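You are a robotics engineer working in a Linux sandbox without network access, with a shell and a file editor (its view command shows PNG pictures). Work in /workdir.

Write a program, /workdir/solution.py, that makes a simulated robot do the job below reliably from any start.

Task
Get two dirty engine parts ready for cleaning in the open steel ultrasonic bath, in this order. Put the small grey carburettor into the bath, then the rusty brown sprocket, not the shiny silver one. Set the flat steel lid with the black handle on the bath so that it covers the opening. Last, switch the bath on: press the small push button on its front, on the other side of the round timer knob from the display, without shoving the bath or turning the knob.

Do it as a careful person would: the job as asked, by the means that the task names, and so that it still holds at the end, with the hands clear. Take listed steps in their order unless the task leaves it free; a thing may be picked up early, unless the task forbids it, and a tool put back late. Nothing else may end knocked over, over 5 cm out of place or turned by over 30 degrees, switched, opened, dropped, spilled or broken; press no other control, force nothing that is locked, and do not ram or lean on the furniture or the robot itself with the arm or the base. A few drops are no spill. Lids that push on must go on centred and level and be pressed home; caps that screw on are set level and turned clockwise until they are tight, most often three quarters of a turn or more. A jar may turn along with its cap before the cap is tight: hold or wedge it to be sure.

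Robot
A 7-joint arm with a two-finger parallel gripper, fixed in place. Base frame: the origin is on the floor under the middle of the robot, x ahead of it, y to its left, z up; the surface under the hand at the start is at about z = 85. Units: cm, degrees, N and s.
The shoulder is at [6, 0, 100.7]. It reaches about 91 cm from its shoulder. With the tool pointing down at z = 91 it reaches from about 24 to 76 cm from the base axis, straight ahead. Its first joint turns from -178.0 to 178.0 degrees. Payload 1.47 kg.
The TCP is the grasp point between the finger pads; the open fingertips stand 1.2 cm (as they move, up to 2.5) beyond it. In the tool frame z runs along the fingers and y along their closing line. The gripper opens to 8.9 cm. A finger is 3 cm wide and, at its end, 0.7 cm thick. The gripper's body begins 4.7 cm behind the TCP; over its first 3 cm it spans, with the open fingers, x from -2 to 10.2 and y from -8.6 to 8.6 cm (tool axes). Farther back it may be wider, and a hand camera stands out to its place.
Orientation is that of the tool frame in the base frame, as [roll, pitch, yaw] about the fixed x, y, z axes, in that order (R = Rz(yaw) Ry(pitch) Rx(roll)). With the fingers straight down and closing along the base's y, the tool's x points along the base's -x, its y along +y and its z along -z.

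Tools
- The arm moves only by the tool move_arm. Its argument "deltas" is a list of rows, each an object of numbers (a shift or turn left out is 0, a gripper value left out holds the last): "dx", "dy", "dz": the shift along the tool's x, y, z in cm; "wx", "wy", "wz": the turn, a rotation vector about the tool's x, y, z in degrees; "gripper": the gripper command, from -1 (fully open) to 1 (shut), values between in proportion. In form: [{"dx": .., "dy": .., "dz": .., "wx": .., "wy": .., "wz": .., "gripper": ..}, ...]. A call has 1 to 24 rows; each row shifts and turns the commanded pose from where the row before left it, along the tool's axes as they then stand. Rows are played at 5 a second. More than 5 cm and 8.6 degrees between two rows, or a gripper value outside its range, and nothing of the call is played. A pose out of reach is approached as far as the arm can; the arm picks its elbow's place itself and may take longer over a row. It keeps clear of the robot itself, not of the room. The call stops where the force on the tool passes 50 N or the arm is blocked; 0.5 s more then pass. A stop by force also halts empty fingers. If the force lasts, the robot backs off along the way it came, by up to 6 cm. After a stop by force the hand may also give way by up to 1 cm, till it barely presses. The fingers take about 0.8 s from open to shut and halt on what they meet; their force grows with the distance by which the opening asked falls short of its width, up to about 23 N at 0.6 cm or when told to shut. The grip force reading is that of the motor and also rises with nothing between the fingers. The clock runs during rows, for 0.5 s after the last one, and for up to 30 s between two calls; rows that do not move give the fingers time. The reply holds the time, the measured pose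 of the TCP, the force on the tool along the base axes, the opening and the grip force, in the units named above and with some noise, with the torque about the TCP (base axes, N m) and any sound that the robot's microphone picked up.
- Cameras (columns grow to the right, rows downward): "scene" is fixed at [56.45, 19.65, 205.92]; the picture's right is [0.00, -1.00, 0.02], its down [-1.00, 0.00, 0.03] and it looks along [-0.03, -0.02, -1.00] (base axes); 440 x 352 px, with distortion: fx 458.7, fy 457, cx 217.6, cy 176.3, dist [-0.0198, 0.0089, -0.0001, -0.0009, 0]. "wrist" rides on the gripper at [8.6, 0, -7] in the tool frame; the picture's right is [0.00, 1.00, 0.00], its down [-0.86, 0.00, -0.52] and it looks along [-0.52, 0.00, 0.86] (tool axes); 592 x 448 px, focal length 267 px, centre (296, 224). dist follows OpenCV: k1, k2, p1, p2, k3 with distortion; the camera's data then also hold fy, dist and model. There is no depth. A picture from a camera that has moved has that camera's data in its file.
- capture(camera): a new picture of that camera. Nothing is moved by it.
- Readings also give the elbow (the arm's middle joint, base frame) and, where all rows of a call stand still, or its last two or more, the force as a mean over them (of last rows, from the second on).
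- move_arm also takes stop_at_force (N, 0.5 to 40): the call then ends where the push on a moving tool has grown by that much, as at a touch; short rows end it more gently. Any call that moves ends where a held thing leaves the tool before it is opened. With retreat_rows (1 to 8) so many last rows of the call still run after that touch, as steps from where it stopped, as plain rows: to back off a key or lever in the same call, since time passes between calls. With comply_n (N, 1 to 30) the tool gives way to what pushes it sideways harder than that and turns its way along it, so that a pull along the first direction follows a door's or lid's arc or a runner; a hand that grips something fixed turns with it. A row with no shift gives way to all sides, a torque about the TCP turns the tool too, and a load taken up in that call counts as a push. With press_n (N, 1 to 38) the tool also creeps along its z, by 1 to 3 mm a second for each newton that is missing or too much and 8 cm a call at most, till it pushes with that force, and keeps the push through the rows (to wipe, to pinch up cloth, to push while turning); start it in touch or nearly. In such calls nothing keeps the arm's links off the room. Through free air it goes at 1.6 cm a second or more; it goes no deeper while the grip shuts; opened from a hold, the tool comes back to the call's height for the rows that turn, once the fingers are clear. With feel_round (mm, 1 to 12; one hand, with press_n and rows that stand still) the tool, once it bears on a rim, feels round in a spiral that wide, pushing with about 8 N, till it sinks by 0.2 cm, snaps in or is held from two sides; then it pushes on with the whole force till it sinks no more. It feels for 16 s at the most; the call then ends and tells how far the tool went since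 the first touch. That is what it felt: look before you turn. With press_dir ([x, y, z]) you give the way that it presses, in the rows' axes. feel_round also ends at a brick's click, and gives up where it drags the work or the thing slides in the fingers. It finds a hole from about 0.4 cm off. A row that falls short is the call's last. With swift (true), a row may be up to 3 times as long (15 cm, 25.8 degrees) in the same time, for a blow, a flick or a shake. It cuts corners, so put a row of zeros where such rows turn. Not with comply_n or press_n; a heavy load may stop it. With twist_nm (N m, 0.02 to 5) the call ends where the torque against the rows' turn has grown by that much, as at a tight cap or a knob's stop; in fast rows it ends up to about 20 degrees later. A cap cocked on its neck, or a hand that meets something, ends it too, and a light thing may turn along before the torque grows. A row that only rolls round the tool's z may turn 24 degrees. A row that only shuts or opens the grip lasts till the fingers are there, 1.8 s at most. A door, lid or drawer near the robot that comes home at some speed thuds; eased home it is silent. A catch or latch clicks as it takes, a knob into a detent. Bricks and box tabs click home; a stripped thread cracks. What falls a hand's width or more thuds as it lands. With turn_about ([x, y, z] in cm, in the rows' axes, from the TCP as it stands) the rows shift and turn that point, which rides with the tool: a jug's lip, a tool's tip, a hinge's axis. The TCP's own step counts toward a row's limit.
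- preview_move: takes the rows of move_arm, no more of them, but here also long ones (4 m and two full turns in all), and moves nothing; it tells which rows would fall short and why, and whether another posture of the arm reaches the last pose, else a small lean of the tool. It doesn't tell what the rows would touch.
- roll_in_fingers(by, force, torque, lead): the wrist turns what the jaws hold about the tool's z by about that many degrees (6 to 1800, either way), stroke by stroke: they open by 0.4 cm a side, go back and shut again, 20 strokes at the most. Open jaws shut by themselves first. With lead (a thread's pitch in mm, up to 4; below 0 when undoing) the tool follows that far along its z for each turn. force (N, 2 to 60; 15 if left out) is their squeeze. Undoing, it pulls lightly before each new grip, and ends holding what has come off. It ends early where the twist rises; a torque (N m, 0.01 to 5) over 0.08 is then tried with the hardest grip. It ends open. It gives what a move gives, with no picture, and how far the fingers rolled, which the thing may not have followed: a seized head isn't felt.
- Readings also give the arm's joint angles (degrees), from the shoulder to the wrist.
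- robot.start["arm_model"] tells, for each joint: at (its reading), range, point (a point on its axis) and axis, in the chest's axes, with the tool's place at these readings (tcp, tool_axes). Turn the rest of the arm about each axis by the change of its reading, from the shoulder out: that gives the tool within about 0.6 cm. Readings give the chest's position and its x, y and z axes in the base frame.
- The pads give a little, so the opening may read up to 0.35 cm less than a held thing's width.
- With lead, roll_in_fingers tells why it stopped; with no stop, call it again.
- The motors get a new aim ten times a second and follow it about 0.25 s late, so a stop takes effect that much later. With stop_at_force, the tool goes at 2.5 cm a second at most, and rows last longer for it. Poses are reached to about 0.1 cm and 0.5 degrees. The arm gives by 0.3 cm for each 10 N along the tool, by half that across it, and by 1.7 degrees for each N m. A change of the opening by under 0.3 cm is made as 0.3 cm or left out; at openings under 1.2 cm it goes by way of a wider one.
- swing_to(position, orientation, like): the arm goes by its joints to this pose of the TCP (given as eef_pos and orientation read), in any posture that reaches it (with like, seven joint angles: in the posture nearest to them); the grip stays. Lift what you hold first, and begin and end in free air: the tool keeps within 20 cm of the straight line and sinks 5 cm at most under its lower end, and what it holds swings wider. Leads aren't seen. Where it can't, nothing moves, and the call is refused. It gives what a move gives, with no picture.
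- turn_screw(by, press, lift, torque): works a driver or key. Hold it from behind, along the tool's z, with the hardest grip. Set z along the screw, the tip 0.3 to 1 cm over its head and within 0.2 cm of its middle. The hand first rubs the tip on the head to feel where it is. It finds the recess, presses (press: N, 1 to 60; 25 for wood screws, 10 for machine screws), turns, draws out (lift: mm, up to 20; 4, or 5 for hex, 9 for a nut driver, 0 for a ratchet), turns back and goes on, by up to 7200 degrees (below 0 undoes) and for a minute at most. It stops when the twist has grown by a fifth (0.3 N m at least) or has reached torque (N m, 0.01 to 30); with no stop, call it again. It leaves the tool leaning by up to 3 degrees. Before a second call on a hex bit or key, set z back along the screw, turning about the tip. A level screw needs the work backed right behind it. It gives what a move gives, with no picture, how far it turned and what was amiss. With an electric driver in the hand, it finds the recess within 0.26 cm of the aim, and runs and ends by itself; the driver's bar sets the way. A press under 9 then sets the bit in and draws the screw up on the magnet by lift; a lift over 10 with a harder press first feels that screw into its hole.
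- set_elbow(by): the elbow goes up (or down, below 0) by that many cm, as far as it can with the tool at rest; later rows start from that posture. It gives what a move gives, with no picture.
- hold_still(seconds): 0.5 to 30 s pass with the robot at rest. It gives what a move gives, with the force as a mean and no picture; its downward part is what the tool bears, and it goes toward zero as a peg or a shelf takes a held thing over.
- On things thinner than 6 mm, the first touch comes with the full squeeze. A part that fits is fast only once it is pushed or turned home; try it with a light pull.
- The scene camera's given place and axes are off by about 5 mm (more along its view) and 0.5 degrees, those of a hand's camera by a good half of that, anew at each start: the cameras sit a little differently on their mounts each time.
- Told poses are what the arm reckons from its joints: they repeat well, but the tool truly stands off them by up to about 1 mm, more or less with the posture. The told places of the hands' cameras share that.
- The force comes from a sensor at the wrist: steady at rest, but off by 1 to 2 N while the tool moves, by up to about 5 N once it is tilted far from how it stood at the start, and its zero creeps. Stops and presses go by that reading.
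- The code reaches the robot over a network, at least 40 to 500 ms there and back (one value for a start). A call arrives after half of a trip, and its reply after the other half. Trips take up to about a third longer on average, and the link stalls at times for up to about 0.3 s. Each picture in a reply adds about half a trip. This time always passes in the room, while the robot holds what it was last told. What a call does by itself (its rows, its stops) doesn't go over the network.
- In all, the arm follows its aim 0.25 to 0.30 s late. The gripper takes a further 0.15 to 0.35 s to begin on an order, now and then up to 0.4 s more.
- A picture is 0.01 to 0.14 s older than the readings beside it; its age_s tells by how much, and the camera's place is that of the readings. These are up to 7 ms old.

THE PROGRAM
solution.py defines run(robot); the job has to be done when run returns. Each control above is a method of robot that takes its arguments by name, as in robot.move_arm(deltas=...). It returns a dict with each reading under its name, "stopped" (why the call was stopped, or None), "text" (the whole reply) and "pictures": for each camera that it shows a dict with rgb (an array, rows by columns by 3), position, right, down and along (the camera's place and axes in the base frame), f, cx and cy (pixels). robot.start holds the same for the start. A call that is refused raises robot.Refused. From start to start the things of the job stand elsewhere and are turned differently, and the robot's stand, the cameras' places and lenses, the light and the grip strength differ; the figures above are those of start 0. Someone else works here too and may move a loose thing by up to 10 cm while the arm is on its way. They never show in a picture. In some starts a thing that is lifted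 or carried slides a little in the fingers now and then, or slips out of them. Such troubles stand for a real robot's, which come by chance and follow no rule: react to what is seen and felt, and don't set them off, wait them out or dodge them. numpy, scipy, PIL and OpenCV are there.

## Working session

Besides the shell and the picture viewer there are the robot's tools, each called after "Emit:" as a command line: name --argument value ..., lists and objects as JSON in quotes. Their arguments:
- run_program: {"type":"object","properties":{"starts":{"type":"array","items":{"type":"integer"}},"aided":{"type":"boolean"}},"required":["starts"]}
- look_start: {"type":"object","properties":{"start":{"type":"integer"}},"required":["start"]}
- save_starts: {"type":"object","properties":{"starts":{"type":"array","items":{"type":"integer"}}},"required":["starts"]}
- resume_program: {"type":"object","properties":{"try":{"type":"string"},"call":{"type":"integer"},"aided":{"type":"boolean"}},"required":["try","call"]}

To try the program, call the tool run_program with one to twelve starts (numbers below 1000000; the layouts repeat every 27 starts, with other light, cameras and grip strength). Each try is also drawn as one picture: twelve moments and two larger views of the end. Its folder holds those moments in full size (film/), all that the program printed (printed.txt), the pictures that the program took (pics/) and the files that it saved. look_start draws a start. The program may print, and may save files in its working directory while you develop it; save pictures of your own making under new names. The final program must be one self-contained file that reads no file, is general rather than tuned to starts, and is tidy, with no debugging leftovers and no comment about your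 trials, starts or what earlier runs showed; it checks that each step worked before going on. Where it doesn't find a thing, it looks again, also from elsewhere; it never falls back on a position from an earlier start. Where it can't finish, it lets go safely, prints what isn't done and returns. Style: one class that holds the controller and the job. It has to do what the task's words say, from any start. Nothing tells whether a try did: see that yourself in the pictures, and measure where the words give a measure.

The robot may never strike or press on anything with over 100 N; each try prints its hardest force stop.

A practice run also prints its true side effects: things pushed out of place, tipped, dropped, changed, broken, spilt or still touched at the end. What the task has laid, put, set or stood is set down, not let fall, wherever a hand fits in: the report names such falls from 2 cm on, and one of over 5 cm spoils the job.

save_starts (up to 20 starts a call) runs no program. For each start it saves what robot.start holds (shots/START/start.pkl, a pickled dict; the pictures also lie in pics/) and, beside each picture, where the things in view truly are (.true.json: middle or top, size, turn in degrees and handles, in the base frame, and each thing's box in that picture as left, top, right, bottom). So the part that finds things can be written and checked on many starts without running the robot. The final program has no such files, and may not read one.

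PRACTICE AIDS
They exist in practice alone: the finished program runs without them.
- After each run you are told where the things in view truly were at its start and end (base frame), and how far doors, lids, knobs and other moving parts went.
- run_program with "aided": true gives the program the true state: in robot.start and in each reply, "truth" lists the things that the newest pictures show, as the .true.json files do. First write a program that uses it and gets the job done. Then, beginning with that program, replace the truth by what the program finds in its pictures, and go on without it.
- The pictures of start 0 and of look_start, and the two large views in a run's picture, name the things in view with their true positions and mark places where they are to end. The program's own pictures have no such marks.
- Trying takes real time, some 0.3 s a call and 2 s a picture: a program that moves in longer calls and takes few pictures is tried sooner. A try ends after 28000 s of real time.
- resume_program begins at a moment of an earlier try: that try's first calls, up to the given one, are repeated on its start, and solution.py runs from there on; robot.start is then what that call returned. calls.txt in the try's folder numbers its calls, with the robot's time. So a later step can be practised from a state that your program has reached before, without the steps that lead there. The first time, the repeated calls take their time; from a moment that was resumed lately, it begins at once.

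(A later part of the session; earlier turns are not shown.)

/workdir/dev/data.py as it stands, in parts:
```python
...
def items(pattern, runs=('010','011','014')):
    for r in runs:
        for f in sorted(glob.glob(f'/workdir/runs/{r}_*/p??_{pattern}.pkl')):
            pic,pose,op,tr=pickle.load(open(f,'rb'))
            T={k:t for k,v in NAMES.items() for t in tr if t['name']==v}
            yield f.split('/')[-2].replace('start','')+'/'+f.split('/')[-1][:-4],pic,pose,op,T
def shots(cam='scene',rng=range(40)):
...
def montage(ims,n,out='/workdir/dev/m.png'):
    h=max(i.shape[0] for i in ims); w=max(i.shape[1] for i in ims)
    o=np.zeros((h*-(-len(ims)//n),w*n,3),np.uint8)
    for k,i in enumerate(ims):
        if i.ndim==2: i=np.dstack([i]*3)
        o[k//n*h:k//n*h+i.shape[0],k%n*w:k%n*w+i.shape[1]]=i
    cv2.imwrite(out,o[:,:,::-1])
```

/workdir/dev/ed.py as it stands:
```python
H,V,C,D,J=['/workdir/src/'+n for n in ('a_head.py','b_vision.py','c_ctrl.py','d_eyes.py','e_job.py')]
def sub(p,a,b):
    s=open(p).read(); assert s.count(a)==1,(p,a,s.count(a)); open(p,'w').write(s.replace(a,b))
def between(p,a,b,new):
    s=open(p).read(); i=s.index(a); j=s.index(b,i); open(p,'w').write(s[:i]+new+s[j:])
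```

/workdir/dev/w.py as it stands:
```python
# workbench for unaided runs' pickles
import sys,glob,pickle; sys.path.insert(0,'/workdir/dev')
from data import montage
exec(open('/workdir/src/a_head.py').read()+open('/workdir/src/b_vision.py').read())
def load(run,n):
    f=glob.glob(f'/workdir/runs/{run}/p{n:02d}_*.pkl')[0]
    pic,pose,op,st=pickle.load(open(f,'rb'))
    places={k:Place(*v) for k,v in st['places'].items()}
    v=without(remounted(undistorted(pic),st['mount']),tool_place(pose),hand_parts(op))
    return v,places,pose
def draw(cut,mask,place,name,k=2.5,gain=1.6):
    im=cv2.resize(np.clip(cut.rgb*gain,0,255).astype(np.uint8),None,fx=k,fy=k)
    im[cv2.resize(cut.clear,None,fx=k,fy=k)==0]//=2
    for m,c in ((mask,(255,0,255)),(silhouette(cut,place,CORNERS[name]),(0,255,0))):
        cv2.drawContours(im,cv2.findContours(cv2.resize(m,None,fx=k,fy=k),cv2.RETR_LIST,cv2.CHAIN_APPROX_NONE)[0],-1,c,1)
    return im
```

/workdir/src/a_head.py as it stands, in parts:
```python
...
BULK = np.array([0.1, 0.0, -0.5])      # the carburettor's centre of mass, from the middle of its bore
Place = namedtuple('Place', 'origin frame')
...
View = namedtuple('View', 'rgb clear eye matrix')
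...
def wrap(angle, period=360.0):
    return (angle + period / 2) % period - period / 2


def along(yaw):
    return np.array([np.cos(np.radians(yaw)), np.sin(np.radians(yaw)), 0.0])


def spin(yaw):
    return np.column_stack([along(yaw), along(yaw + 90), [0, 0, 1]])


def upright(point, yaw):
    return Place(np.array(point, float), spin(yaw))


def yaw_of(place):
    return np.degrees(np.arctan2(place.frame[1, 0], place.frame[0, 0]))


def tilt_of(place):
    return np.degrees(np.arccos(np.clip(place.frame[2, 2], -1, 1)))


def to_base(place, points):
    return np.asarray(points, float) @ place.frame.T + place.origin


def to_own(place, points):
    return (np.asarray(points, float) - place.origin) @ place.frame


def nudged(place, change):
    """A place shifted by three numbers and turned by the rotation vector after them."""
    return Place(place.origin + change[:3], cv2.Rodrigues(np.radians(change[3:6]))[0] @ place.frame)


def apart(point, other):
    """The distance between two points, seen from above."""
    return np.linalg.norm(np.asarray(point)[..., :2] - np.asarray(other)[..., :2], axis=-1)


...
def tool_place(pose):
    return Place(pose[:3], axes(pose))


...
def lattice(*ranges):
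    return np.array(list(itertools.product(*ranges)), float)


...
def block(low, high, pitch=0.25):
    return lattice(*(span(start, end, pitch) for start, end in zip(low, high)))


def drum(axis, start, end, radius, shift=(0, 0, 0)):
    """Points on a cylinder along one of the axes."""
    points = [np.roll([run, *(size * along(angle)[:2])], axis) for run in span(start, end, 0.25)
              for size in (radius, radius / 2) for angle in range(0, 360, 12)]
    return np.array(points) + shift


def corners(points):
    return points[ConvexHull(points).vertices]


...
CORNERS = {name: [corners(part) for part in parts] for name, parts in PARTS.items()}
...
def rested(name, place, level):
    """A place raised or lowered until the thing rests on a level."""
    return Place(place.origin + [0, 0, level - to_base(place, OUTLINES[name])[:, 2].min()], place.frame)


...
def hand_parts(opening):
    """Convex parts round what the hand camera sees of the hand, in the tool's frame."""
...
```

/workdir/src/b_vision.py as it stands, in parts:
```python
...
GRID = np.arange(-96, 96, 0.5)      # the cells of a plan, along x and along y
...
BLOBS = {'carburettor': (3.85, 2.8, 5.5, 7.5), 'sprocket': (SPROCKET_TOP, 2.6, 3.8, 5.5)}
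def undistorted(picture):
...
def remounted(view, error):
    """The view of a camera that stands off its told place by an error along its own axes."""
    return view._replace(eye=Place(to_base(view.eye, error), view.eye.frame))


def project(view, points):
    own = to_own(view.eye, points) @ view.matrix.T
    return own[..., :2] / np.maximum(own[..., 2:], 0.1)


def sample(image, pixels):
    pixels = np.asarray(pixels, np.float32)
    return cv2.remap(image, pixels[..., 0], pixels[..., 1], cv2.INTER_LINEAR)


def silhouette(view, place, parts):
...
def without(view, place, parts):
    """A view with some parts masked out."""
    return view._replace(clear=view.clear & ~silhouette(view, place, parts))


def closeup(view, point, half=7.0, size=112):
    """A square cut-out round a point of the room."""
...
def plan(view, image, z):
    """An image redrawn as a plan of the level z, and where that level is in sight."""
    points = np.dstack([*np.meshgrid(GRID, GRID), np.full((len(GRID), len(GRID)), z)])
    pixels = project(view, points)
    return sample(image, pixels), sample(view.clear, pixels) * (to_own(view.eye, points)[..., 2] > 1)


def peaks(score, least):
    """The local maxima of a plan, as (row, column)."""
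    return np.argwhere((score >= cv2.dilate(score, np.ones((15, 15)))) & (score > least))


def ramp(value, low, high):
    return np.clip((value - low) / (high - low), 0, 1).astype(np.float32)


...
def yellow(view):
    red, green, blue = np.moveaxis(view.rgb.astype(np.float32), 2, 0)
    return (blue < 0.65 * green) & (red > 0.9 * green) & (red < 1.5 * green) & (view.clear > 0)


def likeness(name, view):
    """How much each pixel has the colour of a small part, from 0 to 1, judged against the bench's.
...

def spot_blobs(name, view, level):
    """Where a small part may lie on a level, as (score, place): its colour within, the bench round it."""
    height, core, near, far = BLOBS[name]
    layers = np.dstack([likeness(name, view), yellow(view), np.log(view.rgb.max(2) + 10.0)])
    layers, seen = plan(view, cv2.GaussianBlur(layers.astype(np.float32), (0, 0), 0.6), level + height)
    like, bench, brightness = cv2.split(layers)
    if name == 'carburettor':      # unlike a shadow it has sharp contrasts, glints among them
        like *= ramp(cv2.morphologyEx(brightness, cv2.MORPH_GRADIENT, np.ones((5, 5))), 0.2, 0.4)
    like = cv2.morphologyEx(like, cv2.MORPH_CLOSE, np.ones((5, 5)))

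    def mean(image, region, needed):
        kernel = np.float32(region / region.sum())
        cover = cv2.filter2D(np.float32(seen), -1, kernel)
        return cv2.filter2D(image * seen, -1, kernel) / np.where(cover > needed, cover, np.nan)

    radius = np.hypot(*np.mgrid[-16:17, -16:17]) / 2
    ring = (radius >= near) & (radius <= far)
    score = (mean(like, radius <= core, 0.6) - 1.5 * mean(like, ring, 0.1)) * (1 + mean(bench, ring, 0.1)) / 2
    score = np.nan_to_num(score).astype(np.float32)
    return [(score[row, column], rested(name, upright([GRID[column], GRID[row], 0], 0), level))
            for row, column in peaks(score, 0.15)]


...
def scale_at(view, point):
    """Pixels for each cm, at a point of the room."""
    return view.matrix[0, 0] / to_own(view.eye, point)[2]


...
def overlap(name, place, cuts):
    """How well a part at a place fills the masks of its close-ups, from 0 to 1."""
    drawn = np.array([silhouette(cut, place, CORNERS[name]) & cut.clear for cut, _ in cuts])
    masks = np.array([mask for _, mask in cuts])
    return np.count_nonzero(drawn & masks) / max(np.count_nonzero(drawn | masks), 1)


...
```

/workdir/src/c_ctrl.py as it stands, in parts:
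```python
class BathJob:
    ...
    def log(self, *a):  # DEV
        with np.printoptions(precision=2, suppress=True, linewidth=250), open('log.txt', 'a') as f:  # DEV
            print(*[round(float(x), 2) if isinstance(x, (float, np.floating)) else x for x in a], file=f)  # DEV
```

View /workdir/dev/m.png

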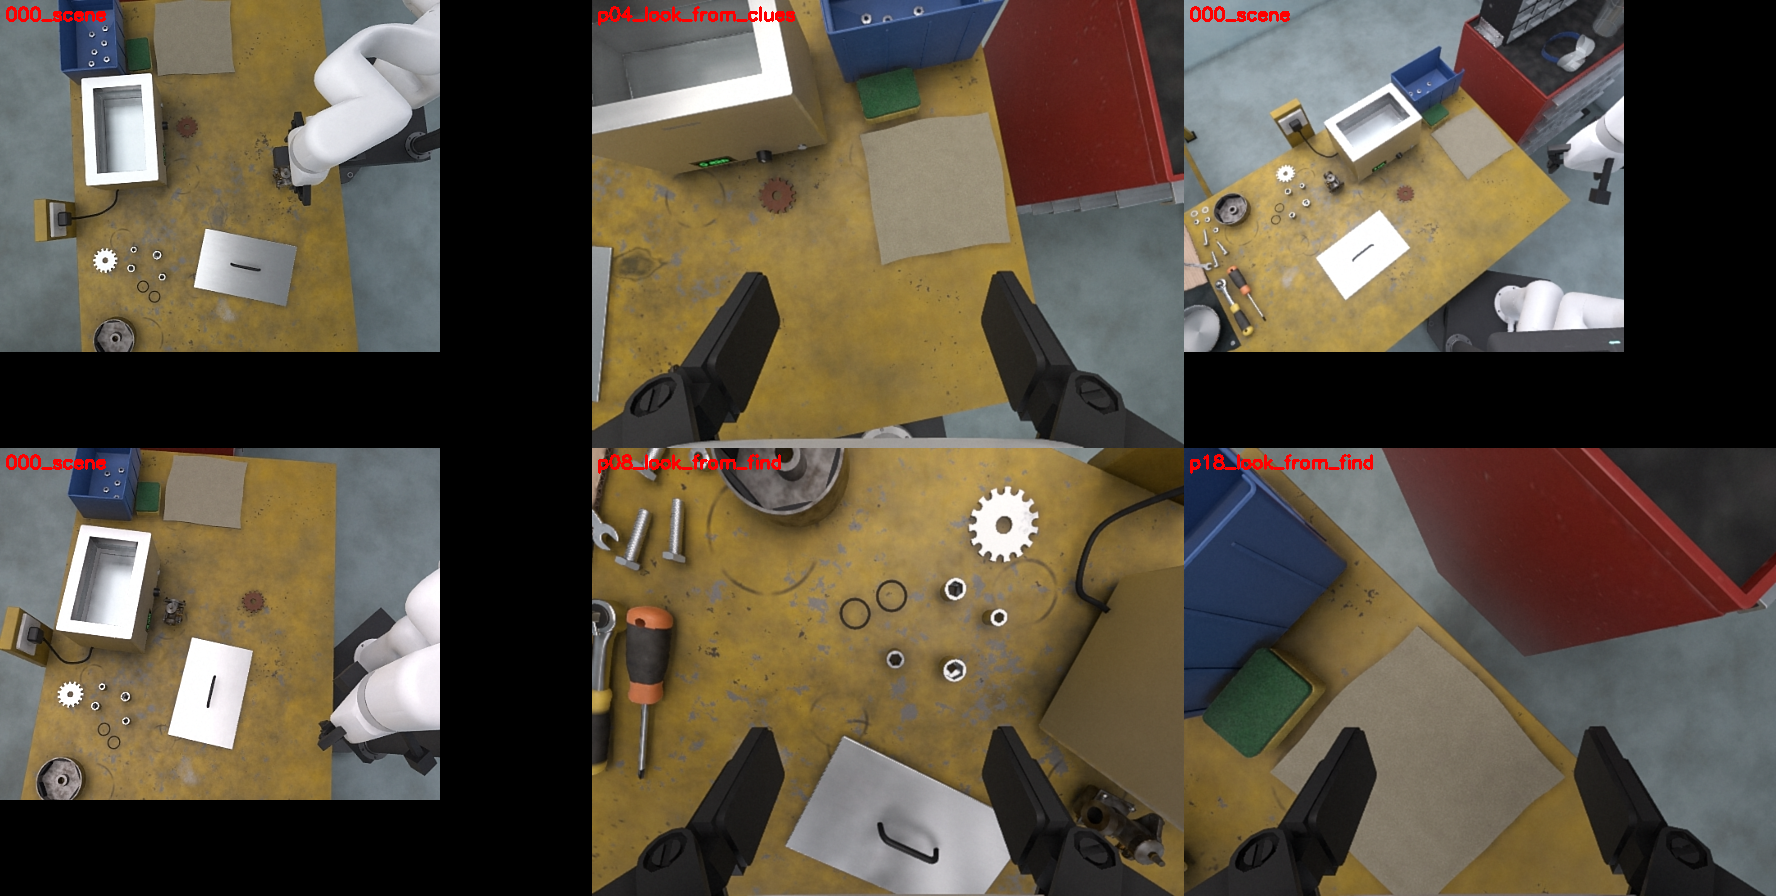

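```bash
cd /workdir/dev; cat > mkset2.py <<'E'
from w import *
from data import items,shots
import collections
mounts=pickle.load(open('mounts.pkl','rb'))
def bath_of(T):
    b=upright([*T['bath']['centre'][:2],85],T['bath']['yaw'])
    return upright(b.origin,T['bath']['yaw']+180) if to_own(b,[6,0,0])[1]>0 else b
out=[]; L={}
def add(tag,v,b,T):
    v=without(v,b,CORNERS['bath']); P={}
    for k in ('carburettor','sprocket'):
        if k in T and T[k]['centre'][2]<90:
            c=np.array(T[k]['centre'])
            ring=c+np.array([2*along(a) for a in range(0,360,45)]); 
            vis=sample(v.clear,project(v,ring[None])).mean()*(to_own(v.eye,c)[2]>5)
            P[k]=(c,vis)
    out.append((tag,tuple(v._replace(eye=tuple(v.eye))),tuple(b),P))
for n,s,p,T in shots(rng=range(100)):
    if n<27: L[n]=T
    r=s['orientation']; pose=np.array([*s['eef_pos'],r[2],-r[1],wrap(r[0]-180)])
    add('scene%d'%n,without(undistorted(p),tool_place(pose),[lattice([-6,11],[-9,9],[-16,2])]),bath_of(L[n%27]),L[n%27])
cnt=collections.Counter()
for tag,pic,pose,op,T in items('*'):
    n=int(tag.split('/')[0].split('_')[1]); cnt[tag.split('_',2)[2]]+=1
    if pose[2]>99 and op>5 and 'carburettor' in T and T['carburettor']['centre'][2]<90 and len(pic['rgb'])>400:
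        add(tag,without(remounted(undistorted(pic),mounts.get(tag.split('/')[0],np.zeros(3))),tool_place(pose),hand_parts(op)),bath_of(L[n%27]),T)
for run,ns in (('031_start122',range(1,24)),('031_start125',range(1,20)),('031_start128',range(1,18)),('031_start119',range(6,11))):
    T=dict(L[int(run[9:])%27])
    if '119' in run: T['carburettor']=dict(centre=[68.7,11.9,89.3])
    for n in ns: add(f'{run}/{n}',load(run,n)[0],bath_of(T),T)
pickle.dump(out,open('set2.pkl','wb')); print(len(out),cnt)
E
python mkset2.py; cat > ev2.py <<'E'
from w import *
from multiprocessing import Pool
S=pickle.load(open('set2.pkl','rb'))
def mk(t): v=View(*t); return v._replace(eye=Place(*v.eye))
def one(i):
    cv2.setNumThreads(1)
    tag,v,b,P=S[i]; v=mk(v); b=Place(*b)
    f=[(s,p.origin) for s,p in FN(NAME,v,85.) if 20<apart(p.origin,[6,0])<88 and abs(np.degrees(np.arctan2(p.origin[1],p.origin[0]-6)))<100]
    c,vis=P.get(NAME,(np.array([999,0,0]),0))
    t=max([s for s,o in f if apart(o,c)<4],default=0)
    fs=max([(s,o) for s,o in f if apart(o,c)>=6],default=(0,np.zeros(3)),key=lambda x:x[0])
    return i,tag,vis,t,fs[0],to_own(b,fs[1])[:2].round(),min([apart(o,c) for s,o in f if s==t],default=0)
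def ev(fn,name='carburettor',show=12):
    global FN,NAME; FN,NAME=fn,name
    with Pool(2) as p: R=p.map(one,range(len(S)))
    for kind in (True,False):
        r=[x for x in R if x[1].startswith('scene')==kind]; V=[x for x in r if x[2]>.85]
        print('scene' if kind else 'wrist',len(V),'top',sum(x[3]>x[4] for x in V),'true pct',np.percentile([x[3] for x in V],[2,5,10,25,50]).round(2),'false pct',np.percentile([x[4] for x in r],[50,75,90,95,100]).round(2),'err',np.percentile([x[6] for x in V],[50,95]).round(1))
    bad=sorted([x for x in R if x[2]>.85],key=lambda x:x[3]-x[4])[:show]
    for x in bad: print(x[0],x[1],round(x[3],2),round(x[4],2),x[5])
    return R
if __name__=='__main__': ev(spot_blobs,show=0); ev(spot_blobs,'sprocket',3)
E
OPENBLAS_NUM_THREADS=1 python ev2.py
```

```text
238 Counter({'bath': 67, 'setback': 28, 'carburettor_look': 27, 'carburettor_near': 25, 'carb_around': 20, 'carb_held': 17, 'park': 15, 'carb_over': 14, 'carb_down': 14, 'carb_after': 14, 'sprocket_look': 14, 'sprocket_near': 14, 'lid_look': 14, 'lid_near': 14, 'spr_held': 13, 'lid_held': 13, 'lid_around': 13, 'spr_over': 12, 'spr_down': 12, 'spr_after': 12, 'spr_around': 12, 'lid_over': 11, 'panel': 11, 'panel_after': 11, 'carb_lying': 3})
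scene 99 top 97 true pct [0.46 0.59 0.67 0.78 0.85] false pct [0.43 0.52 0.55 0.58 0.81] err [1.  2.2]
wrist 91 top 87 true pct [0.44 0.55 0.57 0.68 0.8 ] false pct [0.41 0.49 0.58 0.69 0.86] err [0.7 1.4]
scene 98 top 98 true pct [0.59 0.62 0.64 0.78 0.84] false pct [0.18 0.23 0.33 0.37 0.41] err [0.9 1.7]
wrist 86 top 86 true pct [0.71 0.75 0.77 0.91 0.94] false pct [0.   0.21 0.25 0.33 0.47] err [0.2 0.5]
18 scene18 0.61 0.37 [-59. -20.]
76 scene76 0.49 0.21 [ 65. -23.]
5 scene5 0.52 0.2 [ 68. -25.]
```

```bash
cd /workdir/dev; cat > t21.py <<'E'
from ev2 import *
import ev2
def busy(view,level,sg=.13,blk=.45):
    scale=view.matrix[0,0]/(view.eye.origin[2]-level)
    grey=cv2.GaussianBlur(np.log(view.rgb.astype(np.float32).mean(2)+15),(0,0),sg*scale)
    dy,dx=np.gradient(grey*scale); ok=cv2.erode(view.clear,np.ones((5,5)))
    xx,yy,xy=(cv2.GaussianBlur(p*ok,(0,0),blk*scale) for p in (dx*dx,dy*dy,dx*dy))
    return np.sqrt(np.maximum((xx+yy)/2-np.hypot((xx-yy)/2,xy),0)).astype(np.float32)
if __name__=='__main__':
    ims=[]
    for tag in ('scene14','scene20','scene41','031_start122/5','031_start119/8','031_start122/8','031_start122/18','031_start125/4','031_start128/5'):
        t,v,b,P=[s for s in S if s[0]==tag][0]; v=mk(v)
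        B=busy(v,88.85); L=likeness('carburettor',v)
        ims.append(cv2.resize(np.dstack([B*500,B*500,L*160]).clip(0,255).astype(np.uint8),(500,380)))
    montage(ims,3)
E
python t21.py
```

```text
(no output)
```

View /workdir/dev/m.png

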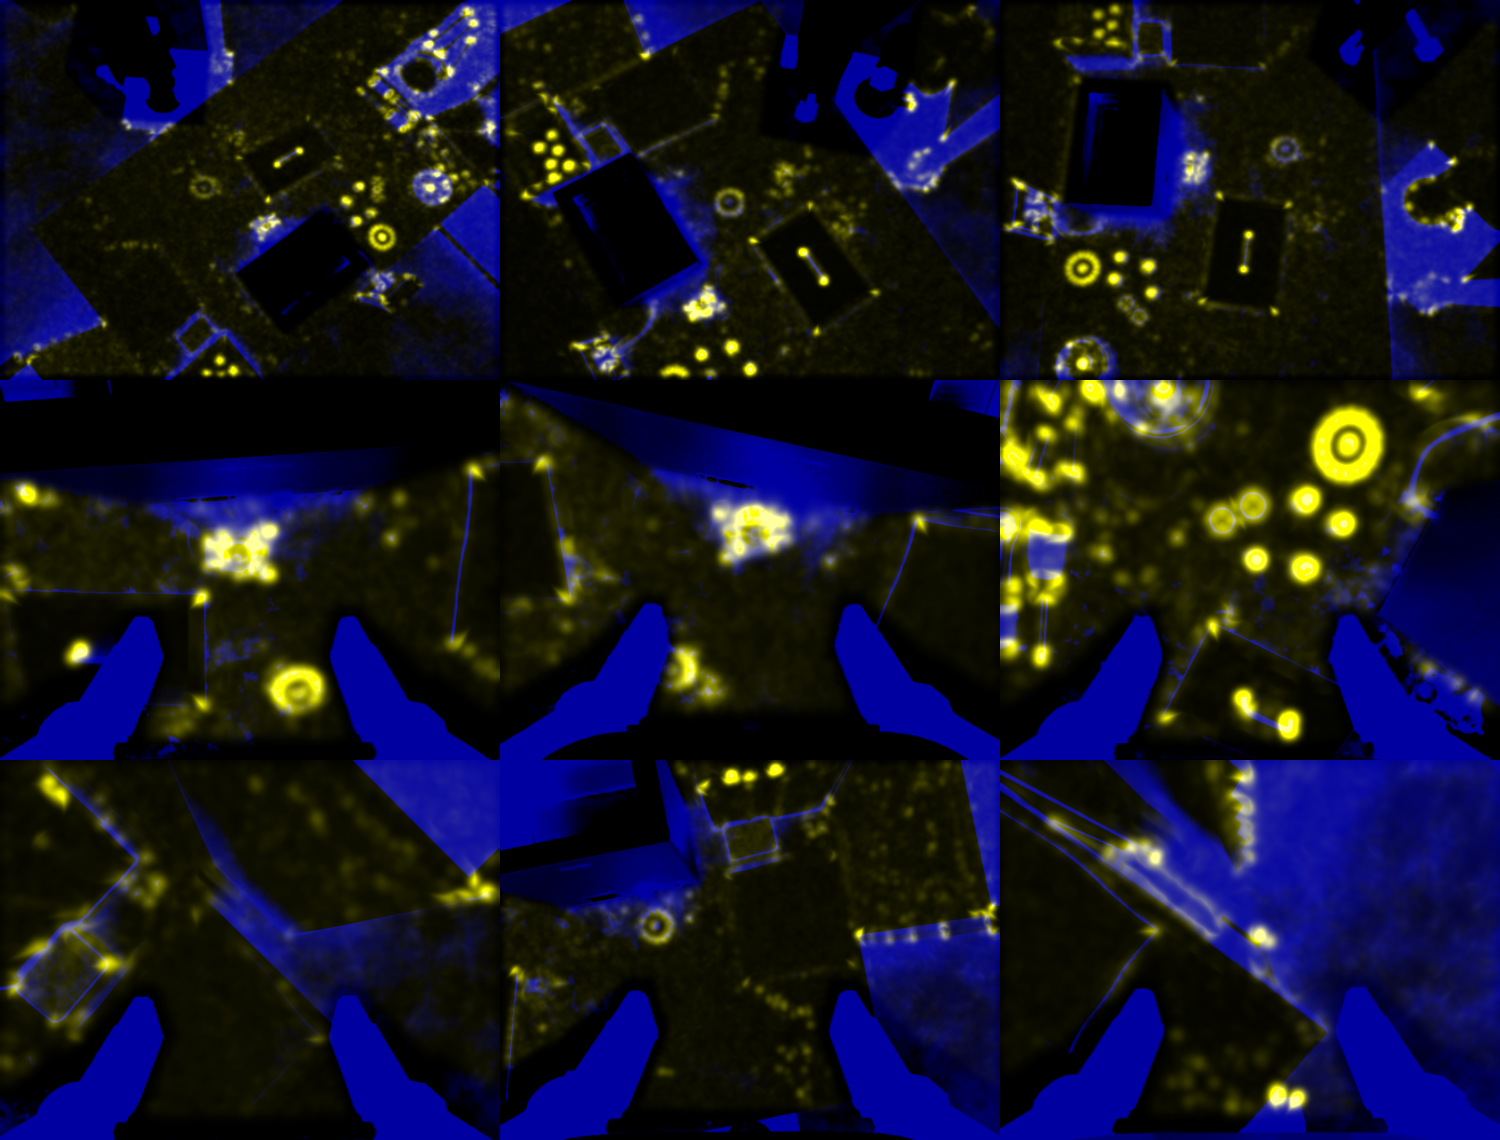

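```bash
cd /workdir/dev; cat > t22.py <<'E'
from t21 import *
def make(lo,hi,sg=.13,blk=.45,k=5,pen=1.5):
  def spot(name, view, level):
    height, core, near, far = BLOBS[name]
    layers = np.dstack([likeness(name, view), yellow(view), busy(view,level+height,sg,blk)])
    layers, seen = plan(view, cv2.GaussianBlur(layers.astype(np.float32), (0, 0), 0.6), level + height)
    like, bench, b = cv2.split(layers)
    like = cv2.morphologyEx(like, cv2.MORPH_CLOSE, np.ones((k, k)))*ramp(b,lo,hi)
    def mean(image, region, needed):
        kernel = np.float32(region / region.sum())
        cover = cv2.filter2D(np.float32(seen), -1, kernel)
        return cv2.filter2D(image * seen, -1, kernel) / np.where(cover > needed, cover, np.nan)
    radius = np.hypot(*np.mgrid[-16:17, -16:17]) / 2
    ring = (radius >= near) & (radius <= far)
    score = (mean(like, radius <= core, 0.6) - pen * mean(like, ring, 0.1)) * (1 + mean(bench, ring, 0.1)) / 2
    score = np.nan_to_num(score).astype(np.float32)
    return [(score[row, column], rested(name, upright([GRID[column], GRID[row], 0], 0), level)) for row, column in peaks(score, 0.15)]
  return spot
for a in ((.1,.25),(.15,.3),(.08,.2,.2),(.12,.25,.2),(.1,.25,.2,.6)):
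    print(a); ev(make(*a),show=4)
E
OPENBLAS_NUM_THREADS=1 python t22.py
```

```text
(0.1, 0.25)
scene 99 top 99 true pct [0.48 0.54 0.58 0.73 0.8 ] false pct [0.15 0.24 0.29 0.33 0.41] err [0.9 2. ]
wrist 91 top 88 true pct [0.49 0.63 0.73 0.79 0.85] false pct [0.28 0.39 0.51 0.57 0.87] err [0.6 1.4]
232 031_start128/17 0 0.83 [-26. -11.]
230 031_start128/15 0 0.51 [-24. -13.]
133 014_10/p01_park 0.73 0.75 [  5. -27.]
135 014_10/p03_carburettor_look 0.75 0.62 [  6. -26.]
(0.15, 0.3)
scene 99 top 99 true pct [0.38 0.42 0.51 0.63 0.74] false pct [0.   0.2  0.24 0.27 0.29] err [0.9 2. ]
wrist 91 top 89 true pct [0.41 0.62 0.71 0.77 0.81] false pct [0.24 0.37 0.44 0.49 0.81] err [0.6 1.3]
232 031_start128/17 0 0.8 [-26. -11.]
230 031_start128/15 0 0.46 [-24. -13.]
133 014_10/p01_park 0.7 0.67 [  5. -27.]
154 014_17/p03_carburettor_look 0.81 0.67 [  1. -18.]
(0.08, 0.2, 0.2)
scene 99 top 99 true pct [0.5  0.55 0.57 0.71 0.79] false pct [0.16 0.22 0.31 0.33 0.43] err [0.9 1.9]
wrist 91 top 89 true pct [0.49 0.62 0.73 0.78 0.84] false pct [0.26 0.37 0.45 0.52 0.85] err [0.6 1.3]
232 031_start128/17 0 0.81 [-26. -11.]
230 031_start128/15 0 0.52 [-24. -13.]
133 014_10/p01_park 0.73 0.69 [  5. -27.]
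154 014_17/p03_carburettor_look 0.82 0.68 [  1. -18.]
(0.12, 0.25, 0.2)
scene 99 top 99 true pct [0.36 0.43 0.49 0.59 0.69] false pct [0.   0.19 0.25 0.27 0.29] err [0.9 1.9]
wrist 91 top 89 true pct [0.4  0.6  0.69 0.72 0.78] false pct [0.2  0.31 0.39 0.42 0.77] err [0.6 1.4]
232 031_start128/17 0 0.74 [-26. -11.]
230 031_start128/15 0 0.46 [-24. -13.]
154 014_17/p03_carburettor_look 0.77 0.65 [  1. -18.]
93 scene93 0.36 0.23 [-70. -30.]
(0.1, 0.25, 0.2, 0.6)
scene 99 top 99 true pct [0.45 0.52 0.55 0.68 0.76] false pct [0.15 0.22 0.32 0.34 0.4 ] err [0.9 1.9]
wrist 91 top 89 true pct [0.47 0.62 0.73 0.77 0.82] false pct [0.26 0.36 0.44 0.51 0.84] err [0.6 1.2]
232 031_start128/17 0 0.8 [-26. -11.]
230 031_start128/15 0 0.54 [-24. -13.]
133 014_10/p01_park 0.73 0.66 [  5. -27.]
154 014_17/p03_carburettor_look 0.82 0.71 [  1. -18.]
```

```bash
cd /workdir/dev; python - <<'E'
from ed import *
sub(V,'''def spot_blobs(name, view, level):''','''def busyness(view, level):
    """How much the picture varies in all directions, as it does on a machined part but not in a shadow."""
    scale = view.matrix[0, 0] / abs(view.eye.origin[2] - level)
    grey = cv2.GaussianBlur(np.log(view.rgb.mean(2) + 15), (0, 0), 0.2 * scale)
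    dy, dx = np.gradient(grey * scale) * cv2.erode(view.clear, np.ones((5, 5)))
    xx, yy, xy = (cv2.GaussianBlur(product, (0, 0), 0.45 * scale) for product in (dx * dx, dy * dy, dx * dy))
    return ramp(np.sqrt(np.abs((xx + yy) / 2 - np.hypot((xx - yy) / 2, xy))), 0.08, 0.2)


def spot_blobs(name, view, level):''')
E
cat > mkset3.py <<'E'
from w import *
from data import items,shots
mounts=pickle.load(open('mounts.pkl','rb'))
L={n:T for n,s,p,T in shots(rng=range(27))}
def bath_of(T):
    b=upright([*T['bath']['centre'][:2],85],T['bath']['yaw'])
    return upright(b.origin,T['bath']['yaw']+180) if to_own(b,[6,0,0])[1]>0 else b
out=[]
for key,name,views,true,sc,o,tilt,group in pickle.load(open('set1.pkl','rb')):
    if name=='carburettor' and true is not None:
        for v,n in zip(views,group): out.append((f'{key[0]}/{n}',v,true))
for pat in ('carburettor_look','carb_around'):
  for tag,pic,pose,op,T in items(pat):
    t=T.get('carburettor')
    if t and t['tilt']<2 and t['centre'][2]<90:
        v=without(remounted(undistorted(pic),mounts.get(tag.split('/')[0],np.zeros(3))),tool_place(pose),hand_parts(op))
        v=without(v,bath_of(L[int(tag.split('/')[0].split('_')[1])]),CORNERS['bath'])
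        out.append((tag,tuple(v._replace(eye=tuple(v.eye))),tuple(rested('carburettor',upright([*t['centre'][:2],0],t['yaw']),85))))
pickle.dump(out,open('set3.pkl','wb')); print(len(out))
for tag,pic,pose,op,T in items('*',('010','011','012','013','014','015','016')):
    t=T.get('carburettor')
    if t and t['tilt']>5 and t['centre'][2]<90: print(tag,t['tilt'],end='; ')
E
python mkset3.py; cat > ev3.py <<'E'
from w import *
from multiprocessing import Pool
S3=pickle.load(open('set3.pkl','rb'))
def mk(t): v=View(*t); return v._replace(eye=Place(*v.eye))
def one(a):
    i,k=a; cv2.setNumThreads(1)
    tag,v,p=S3[i]; p=Place(*p); rng=np.random.default_rng(i*7+k)
    c,m=FN('carburettor',mk(v),p.origin+along(rng.uniform(0,360))*1.0)
    return overlap('carburettor',p,[(c,m)]),tag,draw(c,m,p,'carburettor',2)
def ev(fn,pic=False):
    global FN; FN=fn
    with Pool(2) as p: R=p.map(one,[(i,k) for i in range(len(S3)) for k in range(2)])
    print(np.percentile([r[0] for r in R],[0,2,5,10,25,50,75]).round(3),'shade',np.round([r[0] for r in R if '119/1' in r[1] or '119/8' in r[1] or '119/9' in r[1] or '122' in r[1]],2))
    if pic:
        R.sort(key=lambda r:r[0]); R=list({r[1]:r for r in R[::-1]}.values()); R.sort(key=lambda r:r[0]); montage([r[2] for r in R[:14]],7); print([(r[1],round(r[0],2)) for r in R[:14]])
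E
cat > t23.py <<'E'
from ev3 import *
def make(inp=True,usebusy=True,hard=False,it=3,bt=.5,gain=False):
  def cut_out(name, view, point):
    cut = closeup(view, point)
    like = closeup(view._replace(rgb=likeness(name, view)), point).rgb
    busy = closeup(view._replace(rgb=busyness(view,point[2])), point).rgb
    if usebusy: like=like*(busy>bt)
    size = len(like)
    radius = np.hypot(*(np.mgrid[:size, :size] - size / 2 + 0.5)) / size * 14
    outside = (radius > 6) | ((cut.clear == 0)&(not inp))
    if hard: outside|=cv2.dilate(busy,np.ones((hard,hard)))<.1
    guess = ((like > 0.5) & (radius < BLOBS[name][2]) | (radius < 1.4))&(cut.clear>0)
    labels = np.where(outside, cv2.GC_BGD, np.where(guess, cv2.GC_PR_FGD, cv2.GC_PR_BGD)).astype(np.uint8)
    if np.count_nonzero(labels & 1) < 50 or cut.clear.mean() < 0.15:
        return cut, np.zeros_like(labels)
    rgb = cv2.inpaint(cut.rgb,1-cut.clear,3,cv2.INPAINT_TELEA) if inp else np.where(cut.clear[..., None], cut.rgb, np.median(cut.rgb[~guess & (cut.clear > 0)], axis=0))
    if gain: rgb=np.clip(90*np.log(1+rgb/15.),0,255)
    cv2.grabCut(rgb.astype(np.uint8), labels, None, None, None, it, cv2.GC_INIT_WITH_MASK)
    mask = cv2.morphologyEx(labels & 1, cv2.MORPH_OPEN, np.ones((3, 3)))
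    shapes = cv2.findContours(mask, cv2.RETR_EXTERNAL, cv2.CHAIN_APPROX_SIMPLE)[0]
    shapes = [shape for shape in shapes if cv2.contourArea(shape) > 0.15 * mask.sum()]
    mask = cv2.drawContours(np.zeros_like(mask), shapes, -1, 1, cv2.FILLED)
    return cut, cv2.dilate(mask, cv2.getStructuringElement(cv2.MORPH_CROSS, (3, 3))) & cut.clear
  return cut_out
if __name__=='__main__':
  for kw in (dict(inp=False,usebusy=False),dict(usebusy=False),dict(),dict(gain=True),dict(gain=True,it=1),dict(gain=True,hard=3),dict(gain=True,hard=3,bt=.95)):
    print(kw); ev(make(**kw),kw==dict(gain=True,hard=3))
E
OPENBLAS_NUM_THREADS=1 python t23.py
```

```text
116
011_1/p12_setback 65; 011_1/p13_setback 65; 011_1/p14_bath 65; 011_1/p15_carburettor_look 65; 011_1/p16_carburettor_near 65; 011_1/p17_setback 66; 011_1/p18_setback 65; 011_5/p07_setback 122; 011_5/p08_setback 122; 011_5/p09_bath 122; 011_5/p10_carburettor_look 122; 011_5/p11_carburettor_near 122; 011_5/p12_setback 122; 011_5/p13_setback 122; 011_5/p14_bath 122; 011_5/p15_carburettor_look 122; 011_5/p16_carburettor_near 122; 011_5/p17_setback 122; 011_5/p18_setback 122; 014_7/p07_setback 109; 014_7/p08_setback 109; 014_7/p09_carb_lying 109; 014_7/p10_carb_lying 109; 014_7/p11_carb_lying 109; {'inp': False, 'usebusy': False}
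[0.    0.65  0.688 0.781 0.85  0.891 0.907] shade [0.65 0.64 0.66 0.64 0.65 0.65 0.69 0.69 0.84 0.88 0.68 0.81]
{'usebusy': False}
[0.    0.59  0.74  0.796 0.85  0.888 0.907] shade [0.73 0.87 0.59 0.59 0.84 0.84 0.8  0.78 0.8  0.79 0.8  0.81]
{}
[0.    0.584 0.749 0.796 0.859 0.889 0.905] shade [0.59 0.73 0.58 0.59 0.83 0.83 0.8  0.79 0.88 0.87 0.8  0.81]
{'gain': True}
[0.431 0.638 0.721 0.767 0.829 0.873 0.9  ] shade [0.71 0.79 0.72 0.8  0.76 0.79 0.8  0.81 0.71 0.75 0.67 0.87]
{'gain': True, 'it': 1}
[0.428 0.718 0.775 0.799 0.855 0.884 0.904] shade [0.71 0.8  0.76 0.8  0.86 0.78 0.8  0.8  0.8  0.84 0.68 0.87]
{'gain': True, 'hard': 3}
[0.05  0.607 0.715 0.763 0.829 0.873 0.9  ] shade [0.71 0.79 0.72 0.8  0.76 0.79 0.8  0.81 0.71 0.75 0.67 0.87]
[('014_12/p11_carb_around', np.float64(0.05)), ('014_9/p05_carb_around', np.float64(0.43)), ('031_start129/3', np.float64(0.61)), ('023_start2/4', np.float64(0.61)), ('010_14/p02_carburettor_look', np.float64(0.64)), ('031_start122/7', np.float64(0.67)), ('023_start2/3', np.float64(0.71)), ('031_start119/8', np.float64(0.71)), ('031_start122/6', np.float64(0.71)), ('031_start119/9', np.float64(0.72)), ('024_start11/3', np.float64(0.72)), ('011_2/p03_carburettor_look', np.float64(0.74)), ('010_20/p02_carburettor_look', np.float64(0.74)), ('031_start119/3', np.float64(0.75))]
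{'gain': True, 'hard': 3, 'bt': 0.95}
[0.05  0.589 0.713 0.755 0.816 0.871 0.899] shade [0.71 0.79 0.72 0.8  0.76 0.76 0.8  0.81 0.71 0.75 0.8  0.87]
```

View /workdir/dev/m.png

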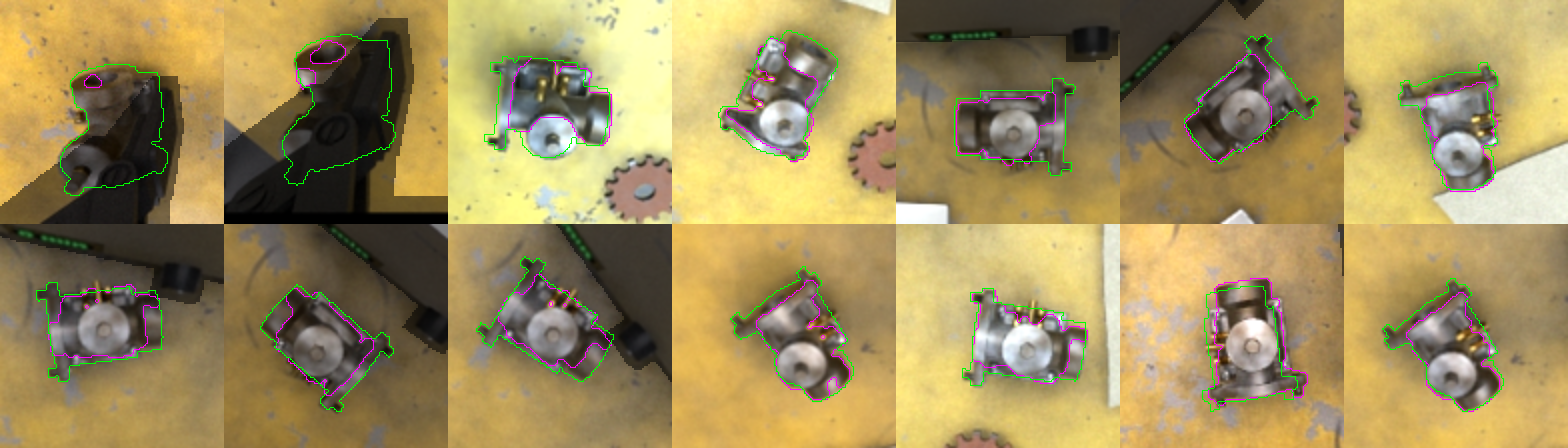

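```bash
cd /workdir/dev; cat > nv.py <<'E'
from w import *
PIXELS=7; HALF=7; SLIDE=2
PAR=dict(c=.035,tol=.7,reg=.35,thr=.1)
teeth=[block((2.3,-.3,0),(3.05,.3,.6),9)@spin(k*360/14).T for k in range(14)]
SHAPES=dict(CORNERS,sprocket=[corners(drum(2,0,.6,2.5))]+[corners(t) for t in teeth])
def closeup(view, point):
    eye = Place(view.eye.origin, np.diag([1.0, -1, -1]))
    x, y, depth = to_own(eye, point)
    matrix = PIXELS * np.array([[depth, 0, HALF+SLIDE - x], [0, depth, HALF+SLIDE - y], [0, 0, 1 / PIXELS]])
    warp = matrix @ eye.frame.T @ view.eye.frame @ np.linalg.inv(view.matrix)
    size=2*(HALF+SLIDE)*PIXELS
    rgb=cv2.GaussianBlur(view.rgb.astype(np.float32),(0,0),.5*scale_at(view,point)/PIXELS)
    rgb, clear = (cv2.warpPerspective(image, warp, (size, size)) for image in (rgb, view.clear))
    return View(rgb, clear, eye, matrix)
def traces(view,point):
    cut=closeup(view,point)
    dy,dx=np.gradient(np.log(cut.rgb+15),axis=(0,1))
    grain=((dx+1j*dy)**2).mean(2)
    ok=cv2.erode(cut.clear,np.ones((5,5)))
    grain*=ok/(np.abs(grain)+PAR['c']**2)
    r,g,b=cv2.split(cut.rgb+10)
    notb=np.maximum(ramp(b/g,.45,.7),ramp(r/g,1.35,1.55))
    body=(2*busyness(cut,point[2])*cv2.morphologyEx(notb,cv2.MORPH_CLOSE,np.ones((7,7)))-1)*ok
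    lay=np.dstack([grain.real,grain.imag,body]).astype(np.float32)
    return cut,cv2.GaussianBlur(lay,(0,0),PAR['tol']),ok
def match(name,place,cuts,parts=False):
    total=0; m=SLIDE*PIXELS; T=[]; length=area=0
    for cut,lay,ok in cuts:
        mask=silhouette(cut,place,SHAPES[name])[m:-m,m:-m].astype(np.float32)
        soft=cv2.GaussianBlur(mask,(5,5),.8)
        s=(cv2.Sobel(soft,-1,1,0,ksize=1)+1j*cv2.Sobel(soft,-1,0,1,ksize=1))/2
        a=np.abs(s); s=s*s/(a+1e-6)
        length+=(a*ok[m:-m,m:-m]).sum(); area+=(mask*ok[m:-m,m:-m]).sum()
        T.append((s,mask))
    length=max(length,10*PIXELS*len(cuts)); area=max(area,10*PIXELS**2*len(cuts))
    for (cut,lay,ok),(s,mask) in zip(cuts,T):
        total=total+cv2.matchTemplate(lay,np.dstack([s.real/length,s.imag/length,mask*PAR['reg']/(33*PIXELS**2*len(cuts))]).astype(np.float32),cv2.TM_CCORR)
    _,score,_,(c,r)=cv2.minMaxLoc(total)
    new=Place(place.origin+np.array([c-m,m-r,0])/PIXELS,place.frame)
    if parts:
        e=sum((lay[r:r+len(s),c:c+len(s),0]*s.real+lay[r:r+len(s),c:c+len(s),1]*s.imag).sum() for (cut,lay,ok),(s,mask) in zip(cuts,T))/length
        return score,new,e
    return score,new
def refine(name,place,cuts,level,free,sizes=(10,5,2.5)):
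    best,place=match(name,place,cuts)
    moves=np.eye(6)[free]
    for size in sizes:
        former=-9
        while best>former+1e-3:
            former=best
            for move in np.vstack([moves,-moves]):
                s,p=match(name,rested(name,nudged(place,size*move),level),cuts)
                if s>best: best,place=s,p
    return best,place
def fitc(guess,cuts,level,n=1500,top=10):
    name='carburettor'; middle=guess
    def at_rest(place): return to_base(place, BULK)[2] < level + 4.0
    def best_of(frames,count,free):
        places=filter(at_rest,(rested(name,Place(middle-f@BULK,f),level) for f in frames))
        fits=sorted((match(name,p,cuts) for p in places),key=lambda f:-f[0])[:count]
        return max((refine(name,p,cuts,level,free) for _,p in fits),key=lambda f:f[0]*at_rest(f[1]))
    st=best_of([spin(y) for y in range(0,360,10)],2,[5])
    ly=best_of(Rotation.random(n,random_state=0).as_matrix(),top,[3,4,5]) if n else st
    return st,ly
def draw2(cut,places,name,k=2):
    im=cv2.resize(np.clip(cut.rgb*1.5,0,255).astype(np.uint8),None,fx=k,fy=k)
    big=cut._replace(matrix=np.array([[k,0,(k-1)/2],[0,k,(k-1)/2],[0,0,1]])@cut.matrix,clear=np.ones(im.shape[:2],np.uint8))
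    for p,c in zip(places,((0,255,0),(255,0,255))):
        cv2.drawContours(im,cv2.findContours(silhouette(big,p,SHAPES[name]),cv2.RETR_LIST,cv2.CHAIN_APPROX_NONE)[0],-1,c,1)
    return im[2*k*PIXELS:-2*k*PIXELS,2*k*PIXELS:-2*k*PIXELS]
def mk(t): v=View(*t); return v._replace(eye=Place(*v.eye))
E
cat > t24.py <<'E'
from nv import *
from multiprocessing import Pool
import time
S3=pickle.load(open('set3.pkl','rb'))
def one(i):
    cv2.setNumThreads(1)
    tag,v,p=S3[i]; p=Place(*p); g=p.origin+along(i*77)*1.0
    cuts=[traces(mk(v),g)]
    st,_=fitc(g,cuts,85,0); s,q,e=match('carburettor',st[1],cuts,True)
    return tag,s,e,apart(q.origin,p.origin),abs(wrap(yaw_of(q)-yaw_of(p))),draw2(cuts[0][0],[q,p],'carburettor'),cuts[0][1]
t=time.time()
with Pool(2) as p: R=p.map(one,range(len(S3)))
print(time.time()-t)
for k in (1,2,3,4): print(np.percentile([r[k] for r in R],[0,2,5,10,25,50,75,90,95,98,100]).round(2))
R.sort(key=lambda r:r[1]); print([(r[0],round(r[1],2),round(r[3],2),round(r[4])) for r in R if r[3]>.45 or r[4]>7])
montage([r[5] for r in R[:8]]+[cv2.resize(((r[6][14:-14,14:-14]+1)*127).astype(np.uint8),None,fx=2,fy=2) for r in R[:8]],8)
E
OPENBLAS_NUM_THREADS=1 python t24.py
```

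```text
9.173499345779419
[0.4  0.59 0.64 0.65 0.68 0.72 0.8  0.82 0.84 0.85 0.86]
[0.26 0.31 0.33 0.34 0.36 0.4  0.45 0.49 0.51 0.53 0.54]
[0.01 0.02 0.03 0.05 0.08 0.11 0.17 0.22 0.3  0.41 0.73]
[ 0.    0.    0.    0.    0.5   0.5   1.5   2.5   4.12  6.   15.  ]
[('014_9/p05_carb_around', 0.4, np.float64(0.73), 15), ('010_20/p02_carburettor_look', 0.64, np.float64(0.6), 0), ('011_1/p11_carb_around', 0.81, np.float64(0.06), 8)]
```

View /workdir/dev/m.png

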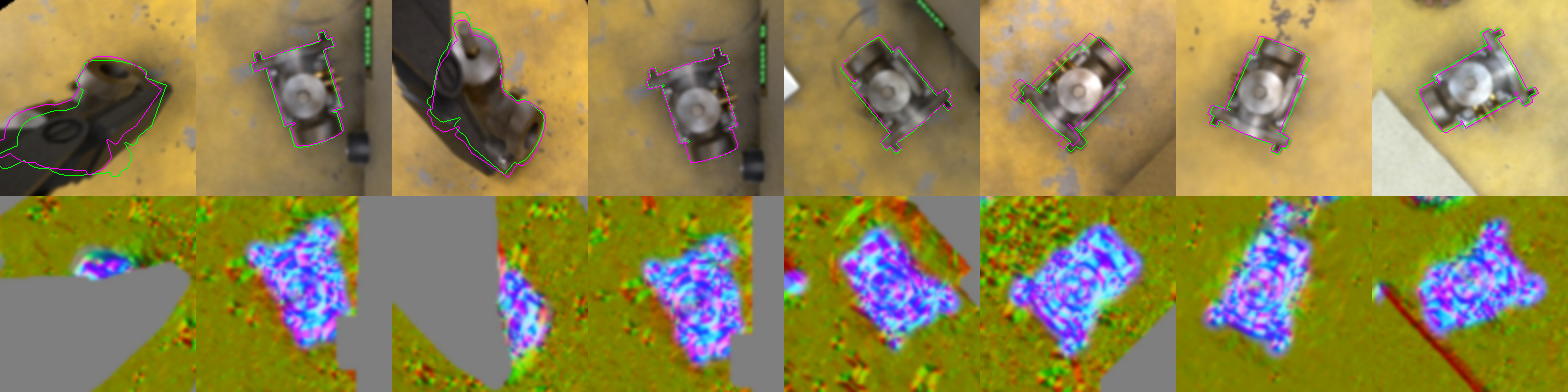

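```bash
cd /workdir/dev; cat > t25.py <<'E'
from nv import *
from multiprocessing import Pool
from data import items,shots
import time,re
mounts=pickle.load(open('mounts.pkl','rb'))
C=[]
for tags in (['011_1/p15','011_1/p14'],['011_5/p10','011_5/p15'],['014_7/p09','014_7/p10','014_7/p11'],['014_7/p09']):
    vs=[]
    for tag,pic,pose,op,T in items('*',(tags[0][:3],)):
        if any(tag.startswith(t) for t in tags):
            vs.append(without(remounted(undistorted(pic),mounts.get(tag.split('/')[0],np.zeros(3))),tool_place(pose),hand_parts(op))); t=T['carburettor']
    C.append((tags[0]+' tilt%d'%t['tilt'],vs,np.array([*t['centre'][:2],88.3])))
for key,name,views,true,sc,o,tilt,group in pickle.load(open('set1.pkl','rb')):
    if name=='carburettor' and (true is None or key[0] in('031_start119','031_start122','023_start2')): C.append((f'{key[0]}/{group}',[mk(v) for v in views],o))
def one(i):
    cv2.setNumThreads(1); t=time.time()
    tag,vs,g=C[i]
    cuts=[traces(v,g) for v in vs]
    st,ly=fitc(g,cuts,85)
    e=[match('carburettor',f[1],cuts,True)[2] for f in (st,ly)]
    return '%s %.0fs st %.2f/%.2f ly %.2f/%.2f tilt %.0f'%(tag,time.time()-t,st[0],e[0],ly[0],e[1],tilt_of(ly[1])),draw2(cuts[0][0],[st[1],ly[1]],'carburettor'),max(st[0],ly[0])
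with Pool(2) as p: R=p.map(one,range(len(C)))
R=[r for r in R if r[2]>.4]
for r in R: print(r[0])
montage([r[1] for r in R[:24]],8)
E
OPENBLAS_NUM_THREADS=1 python t25.py
```

```text
Still running in the background as job /tmp/bash_jobs.1000/803892bd95e0 (pid 6663).
```

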